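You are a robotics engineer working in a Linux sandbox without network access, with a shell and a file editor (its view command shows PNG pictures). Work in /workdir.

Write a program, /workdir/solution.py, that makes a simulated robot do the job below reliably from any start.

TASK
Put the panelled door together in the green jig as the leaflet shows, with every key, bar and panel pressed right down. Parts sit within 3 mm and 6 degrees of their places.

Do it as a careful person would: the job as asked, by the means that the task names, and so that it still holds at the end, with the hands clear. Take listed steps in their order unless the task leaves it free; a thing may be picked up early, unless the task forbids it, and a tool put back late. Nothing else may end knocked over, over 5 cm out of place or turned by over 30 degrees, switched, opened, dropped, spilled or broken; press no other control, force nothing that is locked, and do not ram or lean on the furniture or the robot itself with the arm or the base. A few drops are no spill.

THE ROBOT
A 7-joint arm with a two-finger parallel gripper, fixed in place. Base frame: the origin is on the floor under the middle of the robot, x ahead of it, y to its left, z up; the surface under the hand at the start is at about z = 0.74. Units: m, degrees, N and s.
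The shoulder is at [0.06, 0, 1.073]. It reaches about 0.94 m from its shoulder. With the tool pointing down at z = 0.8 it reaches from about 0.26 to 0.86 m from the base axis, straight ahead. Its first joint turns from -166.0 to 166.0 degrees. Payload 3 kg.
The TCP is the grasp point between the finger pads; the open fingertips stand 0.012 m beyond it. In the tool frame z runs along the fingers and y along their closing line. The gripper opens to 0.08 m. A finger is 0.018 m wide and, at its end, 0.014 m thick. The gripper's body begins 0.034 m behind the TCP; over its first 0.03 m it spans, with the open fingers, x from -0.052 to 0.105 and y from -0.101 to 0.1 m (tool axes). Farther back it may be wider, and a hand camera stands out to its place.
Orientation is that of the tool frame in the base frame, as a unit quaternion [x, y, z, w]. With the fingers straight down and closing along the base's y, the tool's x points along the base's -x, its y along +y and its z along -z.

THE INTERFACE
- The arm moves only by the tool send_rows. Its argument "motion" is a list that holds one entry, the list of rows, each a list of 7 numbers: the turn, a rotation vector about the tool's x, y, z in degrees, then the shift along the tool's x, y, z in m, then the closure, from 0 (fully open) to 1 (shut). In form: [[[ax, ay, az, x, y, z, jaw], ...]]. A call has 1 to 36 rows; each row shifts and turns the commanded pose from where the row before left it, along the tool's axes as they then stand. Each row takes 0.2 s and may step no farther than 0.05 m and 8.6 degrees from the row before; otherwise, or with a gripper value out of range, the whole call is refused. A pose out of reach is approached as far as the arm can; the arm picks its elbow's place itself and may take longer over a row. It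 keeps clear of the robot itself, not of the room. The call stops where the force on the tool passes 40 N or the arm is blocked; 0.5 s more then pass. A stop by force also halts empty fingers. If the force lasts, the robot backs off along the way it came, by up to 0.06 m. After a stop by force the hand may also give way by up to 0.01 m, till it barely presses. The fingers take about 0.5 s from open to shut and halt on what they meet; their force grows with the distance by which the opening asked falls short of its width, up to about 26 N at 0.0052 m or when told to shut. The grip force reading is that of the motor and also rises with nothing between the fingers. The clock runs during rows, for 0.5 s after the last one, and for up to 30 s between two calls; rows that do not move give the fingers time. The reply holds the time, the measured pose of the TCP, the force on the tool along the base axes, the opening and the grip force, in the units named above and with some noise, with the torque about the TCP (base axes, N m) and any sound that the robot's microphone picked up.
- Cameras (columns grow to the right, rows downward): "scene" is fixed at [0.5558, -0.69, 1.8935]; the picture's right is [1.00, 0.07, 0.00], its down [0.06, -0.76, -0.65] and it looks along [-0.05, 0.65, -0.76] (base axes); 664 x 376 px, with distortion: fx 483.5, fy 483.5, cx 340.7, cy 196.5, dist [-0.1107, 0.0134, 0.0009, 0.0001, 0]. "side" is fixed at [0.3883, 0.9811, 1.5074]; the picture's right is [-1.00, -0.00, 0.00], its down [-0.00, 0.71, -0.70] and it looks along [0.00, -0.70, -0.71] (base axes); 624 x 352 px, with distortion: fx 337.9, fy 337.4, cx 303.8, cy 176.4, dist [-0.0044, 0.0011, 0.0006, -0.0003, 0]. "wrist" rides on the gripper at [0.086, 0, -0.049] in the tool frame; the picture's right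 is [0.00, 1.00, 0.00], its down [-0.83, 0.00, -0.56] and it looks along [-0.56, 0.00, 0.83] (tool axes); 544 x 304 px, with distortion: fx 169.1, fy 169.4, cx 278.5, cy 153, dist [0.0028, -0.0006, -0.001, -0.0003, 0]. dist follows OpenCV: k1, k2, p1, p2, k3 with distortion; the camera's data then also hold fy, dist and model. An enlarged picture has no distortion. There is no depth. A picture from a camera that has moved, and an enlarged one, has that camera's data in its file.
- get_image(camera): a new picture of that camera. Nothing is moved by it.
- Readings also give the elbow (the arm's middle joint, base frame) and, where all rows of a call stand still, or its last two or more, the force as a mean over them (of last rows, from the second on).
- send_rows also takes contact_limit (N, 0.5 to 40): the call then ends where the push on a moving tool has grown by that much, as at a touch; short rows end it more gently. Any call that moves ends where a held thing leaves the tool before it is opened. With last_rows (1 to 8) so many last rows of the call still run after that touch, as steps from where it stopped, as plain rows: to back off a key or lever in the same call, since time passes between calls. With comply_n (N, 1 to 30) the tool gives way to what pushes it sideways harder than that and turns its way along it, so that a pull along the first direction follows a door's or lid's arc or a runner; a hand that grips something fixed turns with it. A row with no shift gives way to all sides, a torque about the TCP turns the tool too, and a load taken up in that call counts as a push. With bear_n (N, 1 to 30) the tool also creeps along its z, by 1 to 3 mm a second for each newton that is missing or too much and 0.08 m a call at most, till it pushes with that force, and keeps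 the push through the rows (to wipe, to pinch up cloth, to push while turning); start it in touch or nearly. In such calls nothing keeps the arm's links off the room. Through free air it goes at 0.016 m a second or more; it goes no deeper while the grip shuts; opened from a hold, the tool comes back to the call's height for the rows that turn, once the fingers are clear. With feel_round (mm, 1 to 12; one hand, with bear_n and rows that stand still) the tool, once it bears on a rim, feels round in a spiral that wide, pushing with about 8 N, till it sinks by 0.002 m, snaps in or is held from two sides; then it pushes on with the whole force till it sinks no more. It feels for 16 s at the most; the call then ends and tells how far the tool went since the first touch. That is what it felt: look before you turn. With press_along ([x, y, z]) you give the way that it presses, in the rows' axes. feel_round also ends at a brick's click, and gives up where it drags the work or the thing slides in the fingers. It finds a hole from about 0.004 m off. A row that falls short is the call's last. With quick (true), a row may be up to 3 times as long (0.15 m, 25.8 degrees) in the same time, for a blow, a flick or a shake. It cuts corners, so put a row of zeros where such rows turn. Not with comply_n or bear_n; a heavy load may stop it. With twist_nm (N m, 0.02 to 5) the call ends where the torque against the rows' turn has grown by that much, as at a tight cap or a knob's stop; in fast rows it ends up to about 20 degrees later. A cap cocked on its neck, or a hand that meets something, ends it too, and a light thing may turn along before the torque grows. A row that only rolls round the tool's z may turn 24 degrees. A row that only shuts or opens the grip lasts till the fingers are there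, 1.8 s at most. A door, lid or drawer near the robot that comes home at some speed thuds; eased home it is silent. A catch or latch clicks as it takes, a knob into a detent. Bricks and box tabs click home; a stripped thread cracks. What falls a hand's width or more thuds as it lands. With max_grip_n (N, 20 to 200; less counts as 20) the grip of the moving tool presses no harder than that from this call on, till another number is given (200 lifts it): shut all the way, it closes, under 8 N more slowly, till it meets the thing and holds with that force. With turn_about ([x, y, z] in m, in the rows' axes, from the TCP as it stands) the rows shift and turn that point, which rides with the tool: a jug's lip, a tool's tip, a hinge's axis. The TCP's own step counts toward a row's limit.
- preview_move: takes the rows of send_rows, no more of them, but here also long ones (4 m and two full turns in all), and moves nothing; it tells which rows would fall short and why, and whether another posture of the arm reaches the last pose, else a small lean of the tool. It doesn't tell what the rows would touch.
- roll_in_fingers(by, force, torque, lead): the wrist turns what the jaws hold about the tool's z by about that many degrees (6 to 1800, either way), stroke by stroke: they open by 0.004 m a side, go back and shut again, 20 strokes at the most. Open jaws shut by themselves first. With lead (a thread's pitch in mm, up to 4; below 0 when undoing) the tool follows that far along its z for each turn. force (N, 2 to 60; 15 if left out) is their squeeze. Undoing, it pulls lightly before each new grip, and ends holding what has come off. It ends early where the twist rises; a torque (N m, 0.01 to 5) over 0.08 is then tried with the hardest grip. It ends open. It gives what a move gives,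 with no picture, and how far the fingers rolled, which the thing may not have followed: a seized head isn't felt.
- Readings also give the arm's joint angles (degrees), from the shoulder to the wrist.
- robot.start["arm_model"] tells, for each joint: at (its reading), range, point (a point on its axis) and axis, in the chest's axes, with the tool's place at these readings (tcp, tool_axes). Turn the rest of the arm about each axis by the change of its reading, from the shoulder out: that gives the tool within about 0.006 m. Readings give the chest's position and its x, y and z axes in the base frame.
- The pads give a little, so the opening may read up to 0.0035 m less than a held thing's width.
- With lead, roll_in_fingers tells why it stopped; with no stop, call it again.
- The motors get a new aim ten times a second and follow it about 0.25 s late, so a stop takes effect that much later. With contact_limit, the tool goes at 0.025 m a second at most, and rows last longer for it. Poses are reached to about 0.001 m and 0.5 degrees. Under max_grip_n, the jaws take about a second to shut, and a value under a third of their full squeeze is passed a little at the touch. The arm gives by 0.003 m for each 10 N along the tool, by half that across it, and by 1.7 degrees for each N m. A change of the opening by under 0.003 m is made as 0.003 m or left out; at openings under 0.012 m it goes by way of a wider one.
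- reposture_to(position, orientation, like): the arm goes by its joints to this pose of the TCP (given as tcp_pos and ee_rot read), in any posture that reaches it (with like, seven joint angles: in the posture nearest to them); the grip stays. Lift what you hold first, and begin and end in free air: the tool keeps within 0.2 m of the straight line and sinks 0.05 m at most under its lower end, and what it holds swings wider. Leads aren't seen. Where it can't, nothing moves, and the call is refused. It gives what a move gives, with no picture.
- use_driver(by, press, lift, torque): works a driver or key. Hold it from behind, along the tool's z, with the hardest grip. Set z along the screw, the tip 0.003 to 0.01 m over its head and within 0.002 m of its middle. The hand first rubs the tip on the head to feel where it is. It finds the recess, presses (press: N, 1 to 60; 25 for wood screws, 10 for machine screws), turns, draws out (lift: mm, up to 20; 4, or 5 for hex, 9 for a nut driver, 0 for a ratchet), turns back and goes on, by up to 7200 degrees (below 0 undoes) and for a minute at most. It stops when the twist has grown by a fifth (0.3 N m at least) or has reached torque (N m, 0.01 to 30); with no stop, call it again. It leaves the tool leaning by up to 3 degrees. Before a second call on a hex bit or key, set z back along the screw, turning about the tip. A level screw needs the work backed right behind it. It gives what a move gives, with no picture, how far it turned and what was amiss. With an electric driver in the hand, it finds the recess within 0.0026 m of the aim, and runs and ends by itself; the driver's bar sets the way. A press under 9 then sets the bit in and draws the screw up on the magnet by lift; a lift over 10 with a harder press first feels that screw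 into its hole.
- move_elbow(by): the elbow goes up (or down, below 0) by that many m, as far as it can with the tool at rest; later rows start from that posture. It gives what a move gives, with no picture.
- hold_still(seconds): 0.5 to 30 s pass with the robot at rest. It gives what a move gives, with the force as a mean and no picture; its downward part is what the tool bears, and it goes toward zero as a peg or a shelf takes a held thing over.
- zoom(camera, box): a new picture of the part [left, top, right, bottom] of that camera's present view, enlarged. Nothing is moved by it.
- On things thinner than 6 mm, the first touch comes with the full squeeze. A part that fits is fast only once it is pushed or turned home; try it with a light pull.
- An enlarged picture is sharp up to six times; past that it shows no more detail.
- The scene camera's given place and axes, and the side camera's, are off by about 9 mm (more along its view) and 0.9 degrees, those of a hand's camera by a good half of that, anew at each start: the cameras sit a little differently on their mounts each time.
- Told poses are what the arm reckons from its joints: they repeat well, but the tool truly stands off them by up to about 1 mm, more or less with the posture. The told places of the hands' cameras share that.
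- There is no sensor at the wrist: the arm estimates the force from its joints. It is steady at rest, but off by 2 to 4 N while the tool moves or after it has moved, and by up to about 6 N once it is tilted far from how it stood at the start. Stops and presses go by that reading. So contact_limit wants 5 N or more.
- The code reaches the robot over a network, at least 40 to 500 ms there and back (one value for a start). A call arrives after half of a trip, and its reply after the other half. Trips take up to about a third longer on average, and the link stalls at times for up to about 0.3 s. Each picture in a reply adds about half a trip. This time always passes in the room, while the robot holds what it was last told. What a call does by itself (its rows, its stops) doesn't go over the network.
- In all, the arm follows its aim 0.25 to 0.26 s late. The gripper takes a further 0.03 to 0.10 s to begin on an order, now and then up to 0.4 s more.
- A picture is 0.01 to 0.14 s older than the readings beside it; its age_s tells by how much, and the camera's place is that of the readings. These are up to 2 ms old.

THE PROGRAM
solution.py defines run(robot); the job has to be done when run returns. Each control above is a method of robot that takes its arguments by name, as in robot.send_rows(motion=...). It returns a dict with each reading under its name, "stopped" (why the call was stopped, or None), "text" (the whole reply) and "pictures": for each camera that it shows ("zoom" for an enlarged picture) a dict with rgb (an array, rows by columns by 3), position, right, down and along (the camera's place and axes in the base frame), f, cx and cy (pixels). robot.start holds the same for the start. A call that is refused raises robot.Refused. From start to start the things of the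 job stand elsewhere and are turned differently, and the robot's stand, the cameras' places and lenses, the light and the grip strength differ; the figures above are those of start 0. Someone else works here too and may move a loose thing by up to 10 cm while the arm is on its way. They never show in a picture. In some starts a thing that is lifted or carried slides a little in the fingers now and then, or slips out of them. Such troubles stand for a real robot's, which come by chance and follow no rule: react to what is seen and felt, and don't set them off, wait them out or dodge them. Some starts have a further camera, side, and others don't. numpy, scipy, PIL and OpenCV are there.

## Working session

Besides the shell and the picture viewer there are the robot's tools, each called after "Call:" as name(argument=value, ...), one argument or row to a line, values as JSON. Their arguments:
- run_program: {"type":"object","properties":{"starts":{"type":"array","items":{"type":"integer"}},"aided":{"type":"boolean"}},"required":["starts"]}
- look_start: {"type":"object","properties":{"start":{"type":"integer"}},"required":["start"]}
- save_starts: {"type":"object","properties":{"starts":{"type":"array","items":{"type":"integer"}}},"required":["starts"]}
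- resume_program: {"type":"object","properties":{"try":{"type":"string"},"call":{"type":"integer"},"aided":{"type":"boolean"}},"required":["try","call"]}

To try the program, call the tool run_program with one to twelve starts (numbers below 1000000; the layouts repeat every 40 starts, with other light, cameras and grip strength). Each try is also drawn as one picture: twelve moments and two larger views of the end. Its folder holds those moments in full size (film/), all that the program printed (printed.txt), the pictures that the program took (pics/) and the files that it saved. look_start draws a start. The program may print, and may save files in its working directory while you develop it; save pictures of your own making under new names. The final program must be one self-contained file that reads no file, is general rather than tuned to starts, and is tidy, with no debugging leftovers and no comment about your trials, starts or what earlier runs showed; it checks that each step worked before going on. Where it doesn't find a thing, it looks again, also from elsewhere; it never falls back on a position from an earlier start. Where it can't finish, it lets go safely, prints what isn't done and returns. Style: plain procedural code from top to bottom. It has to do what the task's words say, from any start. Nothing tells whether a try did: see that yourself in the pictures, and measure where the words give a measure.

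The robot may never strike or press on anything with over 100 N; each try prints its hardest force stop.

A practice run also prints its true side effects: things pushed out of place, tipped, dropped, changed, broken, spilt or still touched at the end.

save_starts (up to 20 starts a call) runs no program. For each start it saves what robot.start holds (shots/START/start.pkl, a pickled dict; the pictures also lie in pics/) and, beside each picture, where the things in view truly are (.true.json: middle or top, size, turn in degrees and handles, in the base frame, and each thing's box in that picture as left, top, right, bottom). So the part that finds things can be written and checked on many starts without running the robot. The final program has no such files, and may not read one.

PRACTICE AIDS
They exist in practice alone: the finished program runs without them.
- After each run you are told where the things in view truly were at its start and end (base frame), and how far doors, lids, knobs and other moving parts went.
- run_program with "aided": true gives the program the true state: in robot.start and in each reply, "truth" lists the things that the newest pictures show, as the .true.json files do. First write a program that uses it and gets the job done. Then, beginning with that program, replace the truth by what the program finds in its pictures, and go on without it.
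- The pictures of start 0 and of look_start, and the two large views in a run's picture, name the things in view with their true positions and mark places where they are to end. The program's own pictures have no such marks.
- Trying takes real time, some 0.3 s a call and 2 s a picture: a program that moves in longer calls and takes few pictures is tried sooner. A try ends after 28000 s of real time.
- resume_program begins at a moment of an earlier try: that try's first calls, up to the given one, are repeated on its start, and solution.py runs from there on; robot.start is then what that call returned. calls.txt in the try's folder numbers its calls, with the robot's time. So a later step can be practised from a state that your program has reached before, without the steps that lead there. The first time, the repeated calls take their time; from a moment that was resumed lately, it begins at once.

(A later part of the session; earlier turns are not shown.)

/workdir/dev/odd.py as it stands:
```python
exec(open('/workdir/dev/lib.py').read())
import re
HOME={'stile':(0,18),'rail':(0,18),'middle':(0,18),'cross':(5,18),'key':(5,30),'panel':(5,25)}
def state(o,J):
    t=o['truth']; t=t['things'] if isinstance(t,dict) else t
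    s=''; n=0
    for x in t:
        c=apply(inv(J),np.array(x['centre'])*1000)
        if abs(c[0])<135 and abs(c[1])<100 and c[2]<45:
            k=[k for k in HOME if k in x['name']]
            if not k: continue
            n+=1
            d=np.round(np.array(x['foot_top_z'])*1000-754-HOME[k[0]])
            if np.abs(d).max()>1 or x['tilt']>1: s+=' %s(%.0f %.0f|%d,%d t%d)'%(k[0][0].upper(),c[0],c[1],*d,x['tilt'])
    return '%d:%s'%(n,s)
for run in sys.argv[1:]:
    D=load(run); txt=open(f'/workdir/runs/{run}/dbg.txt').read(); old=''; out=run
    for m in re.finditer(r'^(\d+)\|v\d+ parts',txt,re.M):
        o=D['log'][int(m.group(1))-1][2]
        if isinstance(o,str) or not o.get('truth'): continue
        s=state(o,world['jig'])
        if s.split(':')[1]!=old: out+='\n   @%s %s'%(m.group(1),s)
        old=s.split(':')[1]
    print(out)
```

```bash
cd /workdir && ls && wc -l src/*.py && cat src/00_head.py src/70_handle.py
```

```text
build.sh
dev
pics
resume.sh
runs
shots
solution.py
src
start0
   49 src/00_head.py
  162 src/10_geom.py
   41 src/20_models.py
  134 src/30_arm.py
  235 src/40_vision.py
   74 src/45_travel.py
  113 src/50_jig.py
  200 src/60_find.py
  147 src/65_plan.py
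  316 src/70_handle.py
   77 src/90_run.py
 1548 total
"""Puts the panelled door together in the green jig.

Lengths are in mm and angles in degrees. Poses are 4 x 4 matrices in the base frame.
A part's frame lies in the middle of its underside, x along its length.
The jig's frame lies in the middle of its green face, x along it and y away from the robot.
"""
import itertools

import cv2
import numpy as np
from scipy.optimize import least_squares
from scipy.spatial import cKDTree
from scipy.spatial.transform import Rotation

TABLE_HEIGHT, MAT_HEIGHT, JIG_HEIGHT = 740, 748, 754   # first guesses; the pictures refine them

CLEAR_HEIGHT = 792                                       # over everything that lies on the table

# symmetry: the turn after which a part looks the same; tint: weights on log red, green and blue that bring out
# its wood; face: the height of its widest face; glimpse: the least agreement of edges and contrast of colour in a
# wide view; sure: the least agreement in close views; grips: x, y and heading of the hand on it; tips: how high
# over its underside the fingertips go; width: between the fingers; entry: how far it sinks into its seat; short:
# how far short of that it is let go; push: how hard it is then pressed down, in N,
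# after a first light press, which is all that a panel's narrow ledges bear.
MAPLE, OAK, WALNUT = (1, 0, 0), (0.3, 1, -1), (3, -3, 0)
MEMBER = dict(count=2, symmetry=360, tint=MAPLE, face=18, glimpse=(0.45, 0.2), sure=0.55, tips=7, width=36, short=-1, push=22)
BAR = dict(symmetry=180, tint=MAPLE, glimpse=(0.25, 0.25), sure=0.5, width=12, entry=13, short=9, push=22)
PANEL = dict(symmetry=90, face=4, glimpse=(0.45, 0.4), sure=0.45, grips=[(0, 0, 0), (0, 0, 90)], tips=12.5, width=34, entry=13,
             short=4, push=8)
KIT = {'stile': dict(MEMBER, entry=9.5, grips=[(x, -2, 0) for x in (0, 14, -14, 60, -60)]),
       'rail': dict(MEMBER, entry=18, grips=[(x, -2, 0) for x in (15, -15, 35, -35)]),
       'key': dict(count=4, symmetry=180, tint=WALNUT, face=14, glimpse=(0, 0.4), sure=0.45, grips=[(0, 0, 90)], tips=14.5,
                   width=24, entry=13, short=-1, push=22),
       'middle bar': dict(BAR, count=1, face=17, tips=7, grips=[(x, 0, 0) for x in (0, 15, -15, 60, -60)]),
       'cross bar': dict(BAR, count=2, face=12, tips=2.5, grips=[(x, 0, 0) for x in (19, -19, 40, -40)]),
       'oak panel': dict(PANEL, count=2, tint=OAK),
       'walnut panel': dict(PANEL, count=4, tint=WALNUT)}

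# The leaflet's steps: each part with its place and heading in the jig.
STEPS = ([('stile', (0, 84, 0), 180), ('stile', (0, -84, 0), 0), ('rail', (121, 0, 0), 90), ('rail', (-121, 0, 0), -90)]
         + [('key', (122 * x, 85 * y, 5), -45 * x * y) for y in (1, -1) for x in (1, -1)]
         + [('middle bar', (0, 0, 0), 0), ('cross bar', (-37, 0, 5), 90), ('cross bar', (37, 0, 5), 90)]
         + [('oak panel', (0, y, 5), 0) for y in (37, -37)]
         + [('walnut panel', (x, y, 5), 0) for x in (-74, 74) for y in (37, -37)])

arm = {}     # the robot and its latest readings
world = {}   # what is known of the jig and the parts




# ---------------------------------------------------------------- picking up and putting down

def steer(goal, heights, within=0.25):
    """Stops at one height after another over a goal, making up for how the tool stands off, till it is right over it."""
    bias = np.zeros(4)
    for count, height in enumerate(heights):
        spot = lowered(goal, -height)
        if not move(pose(spot[:3, 3] + bias[:3], bias[3]) @ pose(-spot[:3, 3]) @ spot, 5, 2):
            return False
        error = np.r_[(arm['tool'] - spot)[:2, 3], 0, yaw_of(arm['tool'] @ inv(spot))]
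        dbg('steer', error)  #dev
        if count and np.abs(error).max() < within:
            break
        bias -= 0.7 * error
    return True


def feel_down(by, limit, step, up=(0, 0, 1)):
    """Lowers the tool till it has gone so far or meets with so much force; tells whether it met it."""
    T = pose(-by * np.array(up)) @ arm['aim']
    send(rows_between(arm['aim'], T, step), contact_limit=limit)
    arm['aim'] = arm['tool'] if arm['stopped'] else T
    dbg('feel', by, 'short', arm['tool'][2, 3] - T[2, 3], arm['force'], str(arm['stopped'])[:40])  #dev
    return bool(arm['stopped'])


def pick_up(name, T, views, grip, width, play, others):
    """Takes a part by the grip after a last look; tells whether it is in the hand."""
    up = approach(T @ grip)
    fingertips = min(apply(S, model['corners'][0])[:, 2].min() for model, S in fingers_at(T @ grip, width))
    rise = corners_of(name, T)[:, 2].max() - fingertips + 8 if name in ('key', 'oak panel', 'walnut panel') else 19
    jaws(width + 30)
    if not travel(raised(pose(rise * up) @ T @ grip)):
        return False
    view = take('wrist', box_of(name, T, 8), 5)
    T, _ = fit(views + [view], name, T, (1, 1, 1, 2, 2, 2), bodies_of(others))
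    agreed = agreement([view], name, T, bodies_of(others))
    if agreed < 0.35:
        T = search([view], name, T, (3, 3, 0, 0, 0, 0), bodies_of(others), view['eye'])
        T, agreed = fit([view], name, T, (1, 1, 1, 1, 1, 1), bodies_of(others))
    dbg('last look', T[:3, 3], lean_of(T), agreed); dbg_draw(view, [(name, T)])  #dev
    if agreed < 0.25:
        return False
    flat = np.abs(box_of(name, levelled(name, T)) - box_of(name, T)).max() < 1
    T = levelled(name, T) if flat else T
    arm['jaw'] = 1 - (width + play) / 80
    if not steer(pose((rise - 4) * up) @ T @ grip, (3, 0)):
        return False
    feel_down(rise - 4, 8, 3, up)
    if arm['tool'][2, 3] < (T @ grip)[2, 3] + 6.5:
        jaws(0)
    dbg('grip', arm['opening'], untwist(inv(T @ grip) @ arm['tool']), arm['force'])  #dev
    skew = (yaw_of(grip @ pose(yaw=90)) + 45) % 90 - 45 if 'panel' in name else 0
    if arm['jaw'] < 1 or not -3.5 < arm['opening'] - width < 1.5 + abs(skew) / 2:
        let_go(width + play)
        world['wary'] += 6
        return False
    world['wary'] = 0
    held = inv(arm['tool']) @ T @ pose(yaw=skew)
    arm['load'] = (name, pose((0, (inv(grip) - held)[1, 3], 0)) @ held)
    arm['width'] = width
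    if flat and upright(T) and abs(T[2, 3] - MAT_HEIGHT) < 3:
        world['spots'].append(T[:3, 3])
    return True


def let_go(opening):
    if arm['load']:
        unload()
    jaws(opening)
    move(pose(15 * approach(arm['aim'])) @ arm['aim'], 5)


def look_at_load(points=(), others=()):
    """Finds out how the held part sits in the fingers now; gives the view, or None if the part isn't seen there."""
    if not arm['load']:
        return None
    name, held = arm['load']
    view = take('wrist', np.vstack([box_of(name, arm['tool'] @ held, 9), *points]), 5)
    T, tool, others = view['tool'] @ held, view['tool'], bodies_of(others)
    fits = []
    for spread, sigma in (((0, 0, 0, 0, 0, 0), (0.5, 0.5, 0.4, 0.5, 0.7, 0.7)), ((0, 0, 9, 0, 12, 0), (0.5, 0.5, 5, 0.5, 5, 0.7)),
                          ((7, 0, 9, 0, 12, 0), (5, 1, 5, 1, 5, 1))):
        fits.append(fit([view], name, search([view], name, T, spread, others, tool), sigma, others, tool, T))
    # One view tells little about distance, so a freer fit has to be clearly better.
    found, agreed = fits[np.argmax([agreed for _, agreed in fits] - np.array([0, 0.12, 0.33]))]
    dbg('load', np.array([f[1] for f in fits]), untwist(inv(tool) @ found @ inv(held))); dbg_draw(view, [(name, found)])  #dev
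    if agreed < 0.2:
        return None
    arm['load'] = (name, inv(tool) @ found)
    return view


def put_down(S):
    """Sets the held part down in a pose, by feel."""
    goal = S @ inv(arm['load'][1])
    if travel(raised(goal)) and arm['load']:
        look_at_load()
        name, held = arm['load']
        goal = lowered(goal, corners_of(name, goal @ held)[:, 2].min() - corners_of(name, S)[:, 2].min())
        if not feel_down(arm['aim'][2, 3] - goal[2, 3] - 5, 8, 5):
            feel_down(6.5, 6, 1.2)
        let_go(arm['width'] + 14)


def touch(spot, headings, spread):
    """Feels down with the fingertips, so far apart, towards a spot; gives the tool's pose at that spot, or None."""
    top = next((hand(spot + (0, 0, 12), h) for h in headings if can_stand(hand(spot + (0, 0, 12), h), spread, [])), None)
    if top is None or not travel(raised(top, 6)):
        return None
    jaws(spread)
    if arm['opening'] > spread + 2:
        let_go(min(arm['opening'] + 10, 80))
        return None
    if not feel_down(arm['tool'][2, 3] - top[2, 3] - 3, 7, 2):
        feel_down(9, 6, 0.7)
    dbg('touch', arm['tool'][2, 3] - top[2, 3])  #dev
    return top


def slide(name, T, way):
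    """Slides a part along the table with the fingertips on its top; tells whether they got to it."""
    spot = np.r_[centre_of(name, T)[:2], corners_of(name, T)[:, 2].max()]
    top = touch(spot, across(T), 80 * (world['models'][name]['high'][0] > 60))
    if top is not None:
        send(still(2) + rows_between(arm['aim'], pose(way) @ arm['aim'], 3), bear_n=6)
        dbg('slid', way, arm['tool'][:3, 3] - top[:3, 3], arm['force'], arm['stopped'])  #dev
        arm['aim'] = arm['tool']
        move(raised(arm['aim'], 6), 10)
    return top is not None


def put_aside(others):
    """Frees the hand: the held part goes to a free spot, or else straight down."""
    name, held = arm['load']
    for S in resting_places(name, levelled(name, arm['tool'] @ held), others):
        if can_stand(S @ inv(held), arm['width'] + 14, others):
            put_down(S)
            break
    if arm['load']:
        feel_down(120, 7, 2.5)
        let_go(arm['width'] + 8)


# ---------------------------------------------------------------- putting in

def roomiest(name, seat):
    """The pose near a seat that leaves a part the most room to its neighbours as they really sit."""
    if name in ('stile', 'rail'):
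        return seat
    points = world['models'][name]['points']
    points = points[points[:, 2] < 6] + (0, 0, 2.5)
    points = points[np.min([distance(m, apply(inv(S) @ seat, points)) for m, S in bodies_of(world['placed'].values())], 0) < 2]

    def squeeze(x):
        moved = apply(seat @ pose((x[0], x[1], 0), x[2]), points)
        gaps = np.min([distance(m, apply(inv(S), moved)) for m, S in bodies_of(world['placed'].values())], 0)
        return np.r_[np.exp(-gaps), 0.3 * x]

    x = least_squares(squeeze, np.zeros(3), bounds=(-1, 1)).x
    dbg('roomiest', x)  #dev
    return seat @ pose((x[0], x[1], 0), x[2])


def line_up(name, seat):
    """Looks at the held part and the door under it; gives the pose of the seat as seen from here, or None."""
    target = world['jig'] @ seat
    view = look_at_load(box_of(name, target, 15), placed_parts())
    if view is None:
        return None
    load = bodies_of([(name, view['tool'] @ arm['load'][1])])
    C = best_motion([view], placed_parts(), target, (4, 4, 0, 0, 0, 0), load, 1.5)
    door = [(part, C @ T) for part, T in placed_parts()]
    C = correction([view], door, target, (0.3, 0.3, 0.2, 0.03, 0.03, 0.06), load, reaches=(4, 3, 2)) @ C
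    dbg('door', untwist(inv(target) @ C @ target)); dbg_draw(view, [(name, load[0][1])] + [(n, C @ S) for n, S in placed_parts()])  #dev
    return C @ target


def rub(height, force, twist=0.0):
    """Bears on a part that sticks and works it in growing circles and twists, till the tool is down to a height."""
    angles = np.radians(np.arange(0, 361, 45))
    for size in (1.2, 1.8, 2.4):
        if arm['tool'][2, 3] > height:
            path = np.pad(size * np.c_[twist * np.sin(2 * angles), np.cos(angles) / 1000, np.sin(angles) / 1000], ((1, 1), (0, 0)))
            send([[0, 0, a, x, y, 0, arm['jaw']] for a, x, y in np.diff(path, axis=0)], bear_n=force)
            dbg('rub', size, force, arm['tool'][:3, 3] - arm['aim'][:3, 3], 'over', arm['tool'][2, 3] - height, arm['force'], arm['stopped'])  #dev
            arm['aim'] = arm['tool']


def lower_in(name, goal):
    """Takes the tool from just over a seat down towards its goal."""
    kit = KIT[name]
    # A rail starts a little outward, so that it slides down between the mitres.
    outward = pose(-1.3 * (goal @ arm['load'][1])[:3, 1] * (name == 'rail'))
    if not steer(lowered(outward @ goal, -kit['entry']), (4.5, 3, 2, 3, 2)):
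        return
    if name == 'rail' and not feel_down(arm['tool'][2, 3] - goal[2, 3] - 12.5, 8, 1.5):
        steer(goal, (12, 11.5, 11))
    lowest = goal[2, 3] + kit['short']
    if arm['load']:
        feel_down(arm['tool'][2, 3] - lowest, 10, 1.5)
    dbg('first', arm['tool'][2, 3] - goal[2, 3])  #dev
    if arm['load']:
        rub(lowest + 3, 8)
    dbg('left', arm['tool'][2, 3] - goal[2, 3], untwist(inv(goal) @ arm['tool']))  #dev


def entered(name, T, S):
    """Whether a part is far enough in its seat to be pressed home. One end of a bar will do: drawn out, it would lift the frame."""
    off = box_of(name, T) - box_of(name, S)
    dbg('off', np.abs(off).max(0))  #dev
    sunk = KIT[name]['entry'] - off[:, 2]
    return np.abs(off[::2, :2]).max() < 3 and (sunk.max() > 1 if 'bar' in name else sunk.min() > 4.5)


def put_in(name, seat):
    """Lowers the held part into its seat and lets go of it there; tells whether it went in."""
    kit = KIT[name]
    for _ in range(3):
        roomy = roomiest(name, seat)
        target = world['jig'] @ roomy
        if not arm['load'] or not travel(raised(target @ inv(arm['load'][1]))) or not look_at_load():
            return False
        if not move(lowered(target @ inv(arm['load'][1]), -kit['entry'] - 6), 5, 2):
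            return False
        target = line_up(name, roomy)
        if target is None:
            return False
        lower_in(name, target @ inv(arm['load'][1]))
        view = look_at_load(box_of(name, target, 5), placed_parts())
        if not arm['load']:
            return False
        if entered(name, (view or arm)['tool'] @ arm['load'][1], target):
            # The fingers open over the frame; within a panel's cell they would wedge and lift it.
            for _ in range(3 * ('panel' in name)):
                over = arm['tool'][2, 3] - world['jig'][2, 3] - 33.5
                if over < -0.8:
                    move(lowered(arm['aim'], over), 2, 1)
            let_go(kit['width'] + 6)
            return True
        move(lowered(arm['aim'], -kit['entry'] - 4), 4)
        check_door()
    return False


def press_at(spot, headings, spread, push, slack):
    """Works the fingertips, so far apart, down to within some slack of a spot; gives how high over it they stay."""
    top = touch(spot, headings, spread)
    if top is None:
        return np.inf
    spot = top[:3, 3]
    # The force grows in stages, so that a tight part slides in rather than snaps.
    for force in range(8, push + 1, 7):
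        if push > 8:
            send(still(3), bear_n=force)
        dbg('bear', force, arm['tool'][2, 3] - spot[2], arm['force'], arm['stopped'])  #dev
        rub(spot[2] + slack, force, spread / 40)
    proud = arm['tool'][2, 3] - spot[2]
    if push > 8:
        send(still(3), bear_n=4)
    arm['aim'] = arm['tool']
    move(raised(top, 10), 10)
    dbg('press', proud)  #dev
    return proud


def press(name, seat):
    """Presses a part down in its seat; tells whether it sits right down."""
    T, kit = world['jig'] @ seat, KIT[name]
    if 'bar' in name:
        spread, headings = 80, across(T)
    else:
        spread, headings = 0, np.r_[yaw_of(arm['aim'] @ turn((0, 180, 0))), bearing_of(T[:3, 3]) + np.array([0, 90, -90, 180])]
    # Heights by touch differ a little from those by sight, alike for all parts.
    usual = np.median(world['touches']) if world['touches'] else 0.4
    end, _, top = world['models'][name]['high']
    proud = press_at(apply(T, (0, 0, top + usual)), headings, spread, kit['push'], 1.2)
    if not -3.5 < proud < 2:
        return False
    world['touches'].append(usual + proud)
    # A tight bar can roll the frame up instead of going home, so it is pressed again with one fingertip holding the frame flat.
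    holds = (end - 26, 26 - end) if 'bar' in name else ()
    return all([press_at(apply(T, (x, 0, top + usual + proud)), headings, spread, kit['push'] + 7, 0.3) < 0.8 for x in holds])


def check_door():
    """Looks at the door and notes where the jig, which may slide, and the parts in it stand now.

    Gives the steps whose stile, rail or bar doesn't look as it should."""
    J = world['jig']
    view = view_of(J[:3, 3], box_of('jig', J, 8), itertools.product((230, 270), yaw_of(J) + np.array([90, -90]), (8, 18)))
    if view is None:
        return []
    load = bodies_of([(arm['load'][0], view['tool'] @ arm['load'][1])] if arm['load'] else [])
    for spread in ((5, 5, 0, 0, 0, 1.5), (30, 30, 0, 0, 0, 8)):
        T = search([view], 'jig', J, spread, bodies_of(placed_parts()[1:]) + load, step=1.5)
        parts = bodies_of((name, T @ seat) for name, seat in world['placed'].values())
        T, agreed = fit([view], 'jig', T, (3, 3, 0.01, 0.001, 0.001, 1), parts + load, reaches=(3, 2))
        dbg('jig', agreed, untwist(inv(J) @ T)[[0, 1, 5]])  #dev
        if agreed > (0.4 if load else 0.6):
            world['jig'] = T
            break
    doubtful = []
    seen = []  #dev
    for step, (name, seat) in world['placed'].items():
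        others = bodies_of([('jig', world['jig'])] + [(n, world['jig'] @ S) for n, S in world['placed'].values() if S is not seat])
        drawn = pose(STEPS[step][1], 45 * round(yaw_of(seat) / 45))
        T, agreed = fit([view], name, world['jig'] @ drawn, (0.5, 0.5, 0.01, 0.01, 0.01, 0.5), others + load, reaches=(3, 2))
        world['placed'][step] = (name, inv(world['jig']) @ T if agreed > 0.3 else drawn)
        if KIT[name]['tint'] == MAPLE and agreed < 0.45:
            doubtful.append(step)
        seen.append(agreed)  #dev
    dbg('parts', np.array(seen), doubtful); dbg_draw(view, placed_parts())  #dev
    return doubtful
```

```bash
cd /workdir && cat src/90_run.py src/30_arm.py
```

```text
# ---------------------------------------------------------------- the job

def fetch_and_fit(step):
    """One round of work on a step: moves a part into its seat, or nearer to that; tells whether it is in."""
    dbg_snap()  #dev
    name, seat = STEPS[step][0], pose(*STEPS[step][1:])
    found = locate(name)
    if found is None:
        return False
    (T, views), others = found, placed_parts() + world['loose']
    S = min((seat @ pose(yaw=yaw) for yaw in range(0, 360, KIT[name]['symmetry'])),
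            key=lambda S: np.abs(box_of(name, T) - box_of(name, world['jig'] @ S)).max())
    if not (entered(name, T, world['jig'] @ S) and press(name, S)):
        fitting = plan_fitting(name, T, seat, others)
        plan = fitting or plan_shifting(name, T, seat, others)
        dbg('plan', 'fit' if fitting else 'shift' if plan else None, plan and untwist(plan[0]), plan and plan[1:3])  #dev
        if plan is None:
            way = plan_sliding(name, T, seat, others)
            if way is not None and slide(name, T, way):
                world['loose'].insert(0, (name, pose(way) @ T))
            else:
                world['absent'].append((name, T))
            world['wary'] = 0
            return False
        grip, width, play, S = plan
        if not pick_up(name, T, views, grip, width, play, others):
            survey(name, T[:3, 3])
            return False
        if not fitting:
            put_down(S)
        if not (fitting and put_in(name, S) and press(name, S)):
            if arm['load']:
                put_aside(others)
            world['loose'].insert(0, (name, settled(name, levelled(name, arm['left']))))
            return False
    world['placed'][step] = (name, S)
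    press_again(check_door())
    return True


def press_again(steps):
    """Presses the parts of these steps once more; one that isn't down counts as loose again."""
    for step in sorted(steps):
        name, seat = world['placed'][step]
        if not press(name, seat) and not press(name, seat):
            world['loose'].insert(0, (name, world['jig'] @ seat))
            del world['placed'][step]


def steps_left():
    return [step for step in range(len(STEPS)) if step not in world['placed']]


def assemble():
    """Goes through the leaflet's steps till all parts are in and down, or till one has had too many rounds."""
    rounds = np.zeros(len(STEPS))
    while steps_left() and rounds.max() < 10:
        step = steps_left()[0]
        if not rounds[step]: dbg('=====', step, STEPS[step][0])  #dev
        rounds[step] += 1
        if fetch_and_fit(step) and not steps_left():
            dbg('=====', 17, 'final')  #dev
            press_again(world['placed'])


def run(robot):
    wake(robot)
    world.update(models=kit_models(), placed={}, loose=[], absent=[], spots=[], touches=[], wary=0)
    if not find_jig():
        print('Not done: the jig was not found, so no part is in it.')
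        return
    assemble()
    if steps_left():
        print('Not done:', ', '.join(STEPS[step][0] for step in steps_left()))
    move(raised(arm['aim'], 80))

# ---------------------------------------------------------------- the arm

def note(reply):
    """Keeps the readings of a reply."""
    T = np.eye(4)
    T[:3, :3] = Rotation.from_quat(reply['ee_rot']).as_matrix()
    T[:3, 3] = np.array(reply['tcp_pos']) * 1000
    arm.update(tool=T, joints=np.array(reply['joint angles']), opening=reply['opening'] * 1000,
               force=np.array(reply['contact_force']), stopped=reply['stopped'])
    arm['text'] = reply['text']  #dev
    if arm['load'] and arm['opening'] < arm['width'] - 5:
        dbg('LOST', arm['load'][0], (inv(world['jig']) @ arm['tool'] @ arm['load'][1])[:3, 3])  #dev
        unload()


def unload():
    """Notes where the held part has left the fingers."""
    arm['left'], arm['load'] = arm['tool'] @ arm['load'][1], None


def hand(at, yaw, tilt=0.0):
    """The tool pointing down, with its camera looking along yaw; a tilt makes it look more steeply."""
    return pose(at, yaw) @ turn((0, 180 + tilt, 0))


def forward(joints):
    """The tool's pose and its Jacobian (per radian) at these joint angles."""
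    model = arm['model']
    turns = Rotation.from_rotvec(model['axis'] * (joints - model['at'])[:, None], degrees=True).as_matrix()
    R, t, axes, points = np.eye(3), model['chest'], [], []
    for Q, axis, point in zip(turns, model['axis'], model['point']):
        axes.append(R @ axis)
        points.append(R @ point + t)
        R, t = R @ Q, t + R @ (point - Q @ point)
    T = np.eye(4)
    T[:3, :3], T[:3, 3] = R @ model['tool_axes'], R @ model['tcp'] + t
    return T, np.hstack([np.cross(axes, T[:3, 3] - points), axes]).T


def solve_joints(T, joints, fixed):
    """Joint angles near these, with one of them kept fixed, that give a tool pose; None if there are none."""
    free, scale = np.arange(7) != fixed, np.array([1, 1, 1, 300, 300, 300])
    for _ in range(25):
        now, jacobian = forward(joints)
        error = scale * np.r_[T[:3, 3] - now[:3, 3], Rotation.from_matrix(T[:3, :3] @ now[:3, :3].T).as_rotvec()]
        if np.linalg.norm(error) < 0.3:
            return joints
        J = jacobian[:, free] * scale[:, None]
        step = np.degrees(np.linalg.solve(J.T @ J + 30 * np.eye(6), J.T @ error))
        joints[free] += step * min(1, 25 / np.abs(step).max())
    return None


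def posture(T):
    """Joint angles that reach a tool pose, or None. The elbow is upright; only for near poses may the forearm roll."""
    bearing, (low, high) = bearing_of(T[:3, 3]), arm['model']['range'].T
    roll = bearing - np.degrees(np.arctan2(-T[0, 1], T[1, 1]))
    seeds = [((0, 15, 0, 115, 0, 55, 0), 2)]
    if np.linalg.norm(T[:2, 3] - 200 * T[:2, 2] - arm['model']['shoulder']) < 350:
        seeds += [((-0.15 * a, 20, 0.25 * a, 155, a, -14, -0.9 * a), 4) for a in (145, -145, 155, -155, 125, -125)]
    for seed, fixed in seeds:
        joints = np.array(seed, float)
        joints[0] += bearing
        joints[6] = (joints[6] + roll + 225) % 360 - 225
        joints = solve_joints(T, joints, fixed)
        if joints is not None and (joints > low + 4).all() and (joints < high - 4).all() and joints[3] > 33:
            return joints
    return None


def bearing_of(point):
    """The heading from the shoulder to a point."""
    return np.degrees(np.arctan2(*(point[:2] - arm['model']['shoulder'])[::-1]))


def rows_between(start, end, step):
    """Rows that take the tool along a straight line."""
    move = untwist(inv(start) @ end)
    count = int(max(1, np.ceil(np.linalg.norm(move[:3]) / step), np.ceil(np.linalg.norm(move[3:]) / 6)))
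    return [[*(move[3:] / count), *(turn(-move[3:] * k / count)[:3, :3] @ move[:3] / count / 1000), arm['jaw']]
            for k in range(count)]


def send(rows, **options):
    for first in range(0, len(rows), 36):
        motion = [[[float(v) for v in row] for row in rows[first:first + 36]]]
        note(arm['robot'].send_rows(motion=motion, **options))
        if arm['stopped']:
            break


def still(count):
    return [[0, 0, 0, 0, 0, 0, arm['jaw']]] * count


def move(T, step=25.0, rest=0):
    """Takes the tool straight to a pose and rests for some rows; tells whether it got there."""
    send(rows_between(arm['aim'], T, step) + still(rest))
    arrived = not arm['stopped'] and np.linalg.norm(arm['tool'][:3, 3] - T[:3, 3]) < 3
    arm['aim'] = T if arrived else arm['tool']
    return arrived


def jaws(opening):
    arm['jaw'] = 1 - opening / 80
    send(still(1))


def swing(T, joints, splits=2):
    """Takes the arm by its joints to a pose, in shorter swings if need be; tells whether it got there."""
    try:
        note(arm['robot'].reposture_to(position=(T[:3, 3] / 1000).tolist(), like=joints.tolist(),
                                       orientation=Rotation.from_matrix(T[:3, :3]).as_quat().tolist()))
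    except arm['robot'].Refused:
        halfway = (arm['joints'] + joints) / 2
        return splits > 0 and swing(forward(halfway)[0], halfway, splits - 1) and swing(T, joints, splits - 1)
    arrived = not arm['stopped'] and np.linalg.norm(arm['tool'][:3, 3] - T[:3, 3]) < 3
    arm['aim'] = T if arrived else arm['tool']
    return arrived


def wake(robot):
    start = robot.start
    model = start['arm_model']
    arm.update(robot=robot, jaw=0.0, load=None, width=0.0, offset=np.zeros(3), model={
        'at': np.array(model['at']), 'range': np.array(model['range']), 'axis': unit(np.array(model['axis'])),
        'point': np.array(model['point']) * 1000, 'tcp': np.array(model['tcp']) * 1000,
        'tool_axes': np.array(model['tool_axes']).T, 'chest': np.array(start['chest position']) * 1000})
    arm['model']['shoulder'] = (arm['model']['chest'] + arm['model']['point'][0])[:2]
    note(start)
    arm['aim'] = arm['tool']
    arm['mount'] = arm['told mount'] = inv(arm['tool']) @ told_pose(start['pictures']['wrist'])
```

```bash
cd /workdir && export OMP_NUM_THREADS=1 && cat src/20_models.py && grep -n "=====" runs/045_start80/dbg.txt | tail -4 && awk '/===== 9/{f=1} f' runs/045_start80/dbg.txt | cut -c1-190 | head -90
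```

```text
# ---------------------------------------------------------------- the kit

def frame_member(length, notches):
    """A mitred stile or rail. Its outer edge is at -y; the ledge and the notches are at +y."""
    h = length / 2
    pieces = [prism([(-h, -20), (h, -20), (h - 40, 20), (40 - h, 20)], 0, 5, foot=0.8),
              prism([(-h, -20), (h, -20), (h - 36, 16), (36 - h, 16)], 5, 18)]
    for x in notches:
        pieces = cut(pieces, block(x - 6.5, x + 6.5, 8.5, 30, 5, 30))
    for s in (1, -1):
        mouth = pose((s * (h - 19), -1, 0), -90 - 45 * s)
        outline = apply(mouth, [(-2, -4, 0), (12.5, -7.6, 0), (12.5, 7.6, 0), (-2, 4, 0)])
        pieces = cut(pieces, prism([tuple(p[:2]) for p in outline], 5, 30))
    return pieces


def kit_models():
    jig = [block(-160, 160, -123, 123, -12, 0)]
    for sx, sy in itertools.product((1, -1), repeat=2):
        jig += [block(sx * 96, sx * 157.4, sy * 104.4, sy * 120.4, 0, 9.1, 1.5),
                block(sx * 141.4, sx * 157.4, sy * 59, sy * 120.4, 0, 9.1, 1.5),
                block(sx * 70.6, sx * 100.6, sy * 33.5, sy * 63.5, 0, 4.2, 1.3)]
    middle = [block(-112, 112, -5.9, 5.9, 5, 18), block(-100.4, 100.4, -9.9, 9.9, 0, 5, foot=0.8)]
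    for x in (-37, 37):
        middle = cut(middle, block(x - 6.5, x + 6.5, -9, 9, 11.3, 30))
    key = [prism([(0, -4 * s), (12 * s, -7 * s), (12 * s, 7 * s), (0, 4 * s)], 0, 25, 1.0, foot=1.0)[:-2] for s in (1, -1)]
    panel = [block(-30.6, 30.6, -30.6, 30.6, 0, 8, 13.6, 3, 1.0), block(-17, 17, -17, 17, 8, 20, 1.5)]
    finger = [block(-9.5, 9.5, -0.5, 14, -10, 12), block(-11, 11, 1, 28, -45, -10)]
    return {'jig': solid(jig, 3.0),
            'leaflet': solid([block(-211, 211, 0, 300, -4.1, 0)], 6.0),
            'finger': solid(finger),
            'hand': solid([block(-52, 105, -101, 101, -64, -34), block(-60, 105, -101, 101, -200, -64)], 15.0),
            'stile': solid(frame_member(282, (-37, 37))),
            'rail': solid(frame_member(208, (0,))),
            'key': solid(key, 1.0),
            'middle bar': solid(middle),
            'cross bar': solid(cut([block(-75.2, 75.2, -5.8, 5.8, 0, 13.1, foot=0.7)], block(-6.5, 6.5, -9, 9, -5, 6.6))),
            'oak panel': solid(panel),
            'walnut panel': solid(panel)}

201:243|v51 ===== 6 key
234:280|v58 ===== 7 key
269:323|v68 ===== 8 middle bar
597:589|v104 ===== 9 cross bar
589|v104 ===== 9 cross bar
589|v104 -- call 589
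593|v106 examine cross bar [704.05  64.46 747.5 ] 3.44 0.94 moved 0.91
593|v106 off [195.76 228.38  11.95]
593|v106 plan fit [-19.    0.   14.5   0.  180.    0. ] (12, 10)
596|v107 last look [704.01  64.57 747.76] 3.26 0.63
597|v107 steer [-0.04 -0.02  0.    0.01]
598|v107 steer [0.26 0.28 0.   0.01]
599|v107 feel 15 short -0.15 [ 1.6 -1.1 -0.1] None
600|v107 grip 11.60 [ 0.05 -0.03 -0.05  0.04 -0.11 -0.01] [ 1.1 -0.8 -0.8]
600|v107 roomiest [ 0.02 -0.08  0.04]
603|v108 load [0.76 0.86 0.86] [-0.03 -0.29 -0.12  0.02  0.33  0.29]
605|v109 load [0.84 0.85 0.87] [ 0.08 -0.03 -0.04  0.    0.09  0.07]
605|v109 door [ 0.54 -0.48  0.1   0.01 -0.01 -0.01]
606|v109 steer [-0.02  0.05  0.    0.05]
607|v109 steer [-0.12  0.25  0.    0.05]
608|v109 steer [-0.12  0.15  0.    0.05]
609|v109 BAR XA (12, 16) send_rows
609|v109 feel 6.07 short 4.85 [ 0.9 -0.1  0.4] stopped in row 5: the force on the tool 
609|v109 first 13.77
610|v109 rub 1.20 8 [ 0.1 -0.4 -0.2] over 1.57 [-1.1 -1.4  8.2] None
611|v109 rub 1.80 8 [ 0.1  0.2 -0.1] over 1.47 [ 1.2 -1.   8.7] None
612|v109 rub 2.40 8 [ 0.1 -0.3  0. ] over 1.47 [-1.4 -0.2  9.6] None
612|v109 left 13.47 [ -0.29  -0.66 -13.47  -0.12  -0.13   0.06]
613|v110 load [0.68 0.76 0.84] [ 0.03 -0.03 -0.05 -0.01  0.06  0.12]
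613|v110 off [ 1.1   0.57 13.61]
617|v111 jig 0.72 [0.14 0.61 0.03]
617|v111 parts [0.83 0.84 0.15 0.87 0.36 0.5  0.29 0.67 0.16] [2, 8]
617|v111 roomiest [ 0.27 -0.04  0.03]
619|v112 load [0.76 0.78 0.84] [ 0.14  0.04 -0.01 -0.   -0.09 -0.07]
621|v113 load [0.75 0.76 0.77] [-0.01 -0.   -0.04 -0.   -0.05  0.04]
621|v113 door [-0.13  0.01  0.12  0.01 -0.01 -0.01]
622|v113 steer [0.23 0.05 0.   0.2 ]
623|v113 steer [0.13 0.05 0.   0.2 ]
624|v113 feel 7.25 short 4.91 [ 1.   0.  -0.2] stopped in row 5: the force on the tool 
624|v113 first 13.65
625|v113 rub 1.20 8 [ 0.3 -0.1 -0.1] over 1.55 [ 0.9 -1.6  8.6] None
626|v113 rub 1.80 8 [ 0.1 -0.2 -0.1] over 1.45 [ 0.3 -1.1  8.7] None
627|v113 rub 2.40 8 [ 0.2  0.1 -0.1] over 1.35 [ 0.3 -2.   8.1] None
627|v113 left 13.35 [ -0.36  -0.78 -13.35   0.07  -0.13   0.31]
628|v114 load [0.71 0.81 0.7 ] [-0.03 -0.06 -0.05 -0.02  0.04 -0.11]
628|v114 off [ 0.95  0.87 13.68]
632|v115 jig 0.77 [ 0.13  0.24 -0.04]
632|v115 parts [0.84 0.85 0.19 0.87 0.38 0.51 0.26 0.58 0.14] [2, 8]
632|v115 roomiest [ 0.13 -0.07  0.02]
634|v116 load [0.78 0.78 0.79] [ 0.1   0.02 -0.   -0.01 -0.04 -0.01]
636|v117 load [0.74 0.79 0.83] [ 0.01  0.02 -0.02 -0.   -0.04  0.02]
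636|v117 door [-0.3   0.11  0.24  0.01 -0.01  0.  ]
637|v117 steer [-0.12  0.04  0.   -0.17]
638|v117 steer [ 0.28  0.04  0.   -0.17]
639|v117 steer [-0.02 -0.26  0.    0.34]
640|v117 steer [-0.32 -0.26  0.    0.34]
641|v117 steer [ 0.08 -0.06  0.   -0.28]
642|v117 feel 6.00 short 4.40 [0.9 0.5 0.7] stopped in row 4: the force on the tool 
642|v117 first 13.40
643|v117 rub 1.20 8 [ 0.3  0.  -0.1] over 1.30 [-1.4 -1.   7.5] None
644|v117 rub 1.80 8 [ 0.4 -0.3  0.1] over 1.40 [-1.4 -3.6 10.4] None
645|v117 rub 2.40 8 [-0.2  0.  -0.1] over 1.30 [-0.9 -2.9  8.2] None
645|v117 left 13.30 [ -0.25  -0.55 -13.3   -0.26  -0.05   0.28]
646|v118 load [0.69 0.82 0.69] [ 0.16 -0.1  -0.13 -0.   -1.03  0.01]
646|v118 off [ 0.89  0.85 15.11]
652|v118 BAR S- (-1, 4, 1) send_rows
652|v118 BAR XA (14, 15) send_rows
652|v118 feel 22.53 short 11.43 [0.4 0.4 1.7] stopped in row 9: the force on the tool 
652|v118 touch 14.53
653|v118 BAR XA (14, 14) send_rows
653|v118 bear 8 14.13 [-2.1 -1.4  9. ] None
654|v118 BAR S- (0, 0, 0) send_rows
654|v118 BAR XA (14, 15) send_rows
654|v118 rub 1.20 8 [ 0.6  0.8 -0.4] over 12.93 [2.1 1.  4.8] None
655|v118 rub 1.80 8 [0.6 0.  0.1] over 13.03 [2.6 1.4 4.8] None
656|v118 BAR XA (13, 15) send_rows
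656|v118 rub 2.40 8 [ 0.3 -0.3 -0.1] over 12.93 [3.2 0.7 7.5] None
657|v118 bear 15 14.13 [ 0.5 -1.1 15. ] None
658|v118 rub 1.20 15 [0.2 0.8 0.1] over 13.03 [ 0.8 -0.9 14.3] None
659|v118 rub 1.80 15 [-0.2 -0.1  0. ] over 13.03 [ 1.4  2.7 12.8] None
660|v118 rub 2.40 15 [-0.3  0.8 -0.2] over 12.83 [-2.   1.1 13.3] None
661|v118 bear 22 13.83 [-3.9 -1.4 22.3] None
662|v118 rub 1.20 22 [ 0.1  0.2 -0.2] over 12.63 [-1.9  1.  21. ] None
663|v118 rub 1.80 22 [ 0.4 -0.6  0. ] over 12.63 [-1.7 -0.2 21.6] None
664|v118 rub 2.40 22 [-0.2  0.2  0. ] over 12.63 [-1.2 -0.7 20.6] None
665|v118 BAR XA (14, 15) send_rows
666|v118 BAR XA (10, 18) send_rows
666|v118 press 13.83
666|v118 -- call 666
670|v120 examine cross bar [508.45 295.61 772.37] 15.30 0.85 moved 15.61
674|v122 examine cross bar [508.58 295.6  772.12] 15.79 0.82 moved 0.32
674|v122 off [ 2.99  5.09 17.68]
674|v122 plan fit [-19.    0.   14.5   0.  180.    0. ] (12, 10)
677|v123 last look [508.94 295.89 771.89] 15.82 0.54
```

```bash
cd /workdir && export OMP_NUM_THREADS=1 && awk '/===== 9/{f=1} f' runs/045_start97/dbg.txt | cut -c1-190 | head -90
```

```text
381|v76 ===== 9 cross bar
381|v76 -- call 380
385|v78 examine cross bar [ 488.07 -466.14  748.79] 3.49 0.92 moved 0.89
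385|v78 off [ 28.99 324.76  11.14]
385|v78 plan fit [ -19.     0.    14.5 -180.     0.     0. ] (12, 10)
388|v79 last look [ 488.12 -466.03  749.05] 3.49 0.89
389|v79 steer [-0.19  0.48  0.    0.02]
390|v79 steer [ 0.11 -0.22  0.    0.02]
391|v79 feel 15 short 0.36 [3.  0.1 0.5] None
392|v79 grip 11.30 [ 0.21  0.04 -0.46 -0.11  0.12 -0.02] [ 3.2 -0.6 -0.2]
392|v79 roomiest [ 0.01  0.02 -0.  ]
394|v79 STOP reposture_to the held thing left the tool; the commanded pose is now the measured one
394|v79 LOST cross bar [214.36  -0.86  37.81]
394|v79 -- call 393
398|v81 examine cross bar [ 519.11 -410.39  762.2 ] 36.24 0.14 moved 13.81
400|v82 rated cross bar 0.88/0.72 0.85/0.69 0.48/0.65 0.60/0.34 0.56/0.33 0.31/0.47
400|v82 rated oak panel 0.79/0.61 0.75/0.63 0.85/0.29 0.70/0.27 0.73/0.26 0.71/0.26
400|v82 rated walnut panel 0.86/0.92 0.72/0.94 0.71/0.92 0.64/0.91 0.22/0.20
404|v84 examine cross bar [ 498.84 -444.12  747.08] 1.91 0.77 moved 1.63
404|v84 off [ 17.04 295.6   12.85]
404|v84 plan fit [ -19.     0.    14.5 -180.     0.     0. ] (12, 10)
407|v85 last look [ 498.73 -443.84  747.76] 1.76 0.69
408|v85 steer [-0.21 -0.38  0.   -0.2 ]
409|v85 steer [-0.11 -0.28  0.   -0.2 ]
410|v85 feel 15 short -0.26 [ 1.9 -0.6 -1.2] None
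411|v85 grip 12.20 [-0.08 -0.08  0.16 -0.11  0.12  0.2 ] [ 1.8 -0.5 -1.2]
411|v85 roomiest [ 0.01  0.02 -0.  ]
414|v86 load [0.83 0.87 0.87] [ 0.03 -0.23 -0.05  0.01  0.43 -0.11]
416|v87 load [0.85 0.9  0.87] [-0.   -0.1  -0.07  0.01  0.17  0.09]
416|v87 door [ 0.59  0.53 -0.14 -0.01  0.   -0.01]
417|v87 steer [-0.11  0.38  0.   -0.04]
418|v87 steer [-0.21  0.08  0.   -0.04]
419|v87 BAR XA (12, 11) send_rows
419|v87 feel 7.43 short 3.16 [ 0.6 -1.1  1.2] stopped in row 5: the force on the tool 
419|v87 first 11.73
419|v87 left 11.73 [  0.01  -0.1  -11.73   0.13   0.14   0.04]
420|v88 load [0.73 0.77 0.76] [-0.    0.   -0.08  0.    0.2   0.1 ]
420|v88 off [ 0.14  0.25 12.92]
421|v88 BAR XA (7, 11) send_rows
426|v88 BAR XA (6, 11) send_rows
426|v88 feel 23.00 short 7.90 [ 0.  -0.7 -0.3] stopped in row 10: the force on the tool
426|v88 touch 10.80
427|v88 bear 8 10.40 [-2.2 -0.6  9.3] None
428|v88 rub 1.20 8 [ 1.5 -1.7 -0.5] over 9.10 [2.5 0.1 6.8] None
429|v88 rub 1.80 8 [-0.4  0.1  0.1] over 9.20 [ 1.7 -2.2  8.4] None
430|v88 rub 2.40 8 [-0.6  0.2  0.3] over 9.50 [ 3.1 -2.3  7.1] None
431|v88 bear 15 10.60 [ 0.6 -1.3 14.8] None
432|v88 rub 1.20 15 [ 1.4  0.1 -0.3] over 9.20 [ 1.5 -0.7 13.7] None
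433|v88 rub 1.80 15 [ 0.2 -0.2  0. ] over 9.20 [ 2.  -1.4 16.4] None
434|v88 rub 2.40 15 [ 0.  -0.7  0.1] over 9.30 [ 6.2 -3.2 13.2] None
435|v88 bear 22 10.50 [ 1.4 -3.8 21.3] None
436|v88 rub 1.20 22 [ 0.7  1.  -0.2] over 9.10 [ 3.8  1.7 21.5] None
437|v88 rub 1.80 22 [ 0.3 -1.   0. ] over 9.10 [ 4.8 -3.4 19.7] None
438|v88 rub 2.40 22 [ 0.3 -0.8  0. ] over 9.10 [ 2.5 -4.7 22.2] None
440|v88 press 10.30
440|v88 -- call 439
444|v90 examine cross bar [ 515.46 -157.01  768.88] 43.87 0.83 moved 9.81
448|v92 examine cross bar [ 515.28 -157.15  769.48] 44.18 0.80 moved 0.61
448|v92 off [ 0.23  6.68 14.1 ]
448|v92 plan None None None
448|v92 -- call 447
452|v94 examine cross bar [ 482.88 -505.88  747.75] 3.70 0.92 moved 1.59
452|v94 off [ 34.21 364.43  12.51]
452|v94 plan fit [ -19.     0.    14.5 -180.     0.     0. ] (12, 10)
455|v95 last look [ 482.87 -505.74  748.06] 3.68 0.87
456|v95 steer [ 0.    0.11  0.   -0.14]
457|v95 steer [-0.1   0.11  0.   -0.14]
458|v95 feel 15 short -0.14 [ 1.8 -1.4  1.2] None
459|v95 grip 11.60 [-0.27  0.09  0.24  0.21 -0.24  0.14] [ 1.3 -3.1 -0.2]
459|v95 roomiest [ 0.01  0.02 -0.  ]
462|v96 load [0.77 0.95 0.95] [ 0.01  0.13 -0.87 -0.    0.17  0.18]
466|v97 load [0.97 0.98 0.98] [ 0.03  0.11  0.1  -0.   -0.12 -0.05]
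467|v97 feel 38.78 short 0.39 [2.  0.5 0.4] None
468|v97 feel 6.50 short 2.09 [3.2 1.  0.5] stopped in row 6: the force on the tool 
470|v97 -- call 469
475|v99 examine cross bar [547.56 101.67 748.04] 0.20 0.87 moved 0.68
475|v99 off [ 32.06 253.97  11.72]
475|v99 plan fit [ -19.     0.    14.5 -180.     0.     0. ] (12, 10)
478|v100 last look [547.34 101.67 748.16] 0.24 0.90
479|v100 steer [-0.12  0.02  0.    0.17]
480|v100 steer [-0.22  0.12  0.    0.17]
481|v100 feel 15 short 0.04 [ 1.2 -1.1  3. ] None
482|v100 grip 11.60 [-0.08  0.11  0.06 -0.11  0.23 -0.17] [ 1.6 -1.5  1.3]
482|v100 roomiest [ 0.01  0.02 -0.  ]
484|v100 STOP reposture_to the held thing left the tool; the commanded pose is now the measured one
484|v100 LOST cross bar [-184.71   35.12   37.98]
484|v100 -- call 483
488|v102 examine cross bar [543.62   4.54 750.78] 25.26 0.21 moved 9.47
490|v103 rated cross bar 0.95/0.56 0.59/0.61 0.50/0.51 0.54/0.40 0.51/0.40 0.37/0.44
494|v105 examine cross bar [557.33   6.22 730.76] 7.66 0.00 moved 23.07
```

```bash
cd /workdir && export OMP_NUM_THREADS=1 && python dev/odd.py 045_start80 045_start92 045_start94 045_start97 045_start91 2>&1 | cut -c1-220 | head -80
```

```text
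045_start80
   @422 4: R(117 4|0,23 t7) K(114 90|18,21 t8)
   @483 3: R(127 24|0,23 t8)
   @550 6: M(-0 25|1,5 t1)
   @617 6: M(-0 28|0,5 t1)
   @632 6: M(-1 29|0,5 t1)
   @697 6: M(-0 30|0,5 t1) K(-121 -83|9,12 t10)
   @715 6: S(-1 -86|-2,11 t3) M(-1 29|0,5 t1) K(-88 -42|-1,-2 t90)
   @733 6: S(-2 -87|0,9 t14) M(-1 29|0,5 t1) K(-88 -42|-1,-2 t90)
   @767 6: S(-1 -89|0,10 t15) M(-1 29|0,5 t1) K(-88 -42|-1,-2 t90)
   @785 6: S(-1 -88|0,10 t15) M(-0 27|0,5 t1) K(-88 -42|-1,-2 t90)
   @803 6: S(-2 -87|0,9 t14) M(1 27|0,5 t1) K(-88 -42|-1,-2 t90)
045_start92
   @687 5: S(6 -89|8,19 t2) R(-121 -1|0,1 t2) K(-108 -43|17,20 t8)
045_start94
045_start97
045_start91
   @560 10: C(56 34|13,13 t0) C(-37 1|0,2 t1)
```

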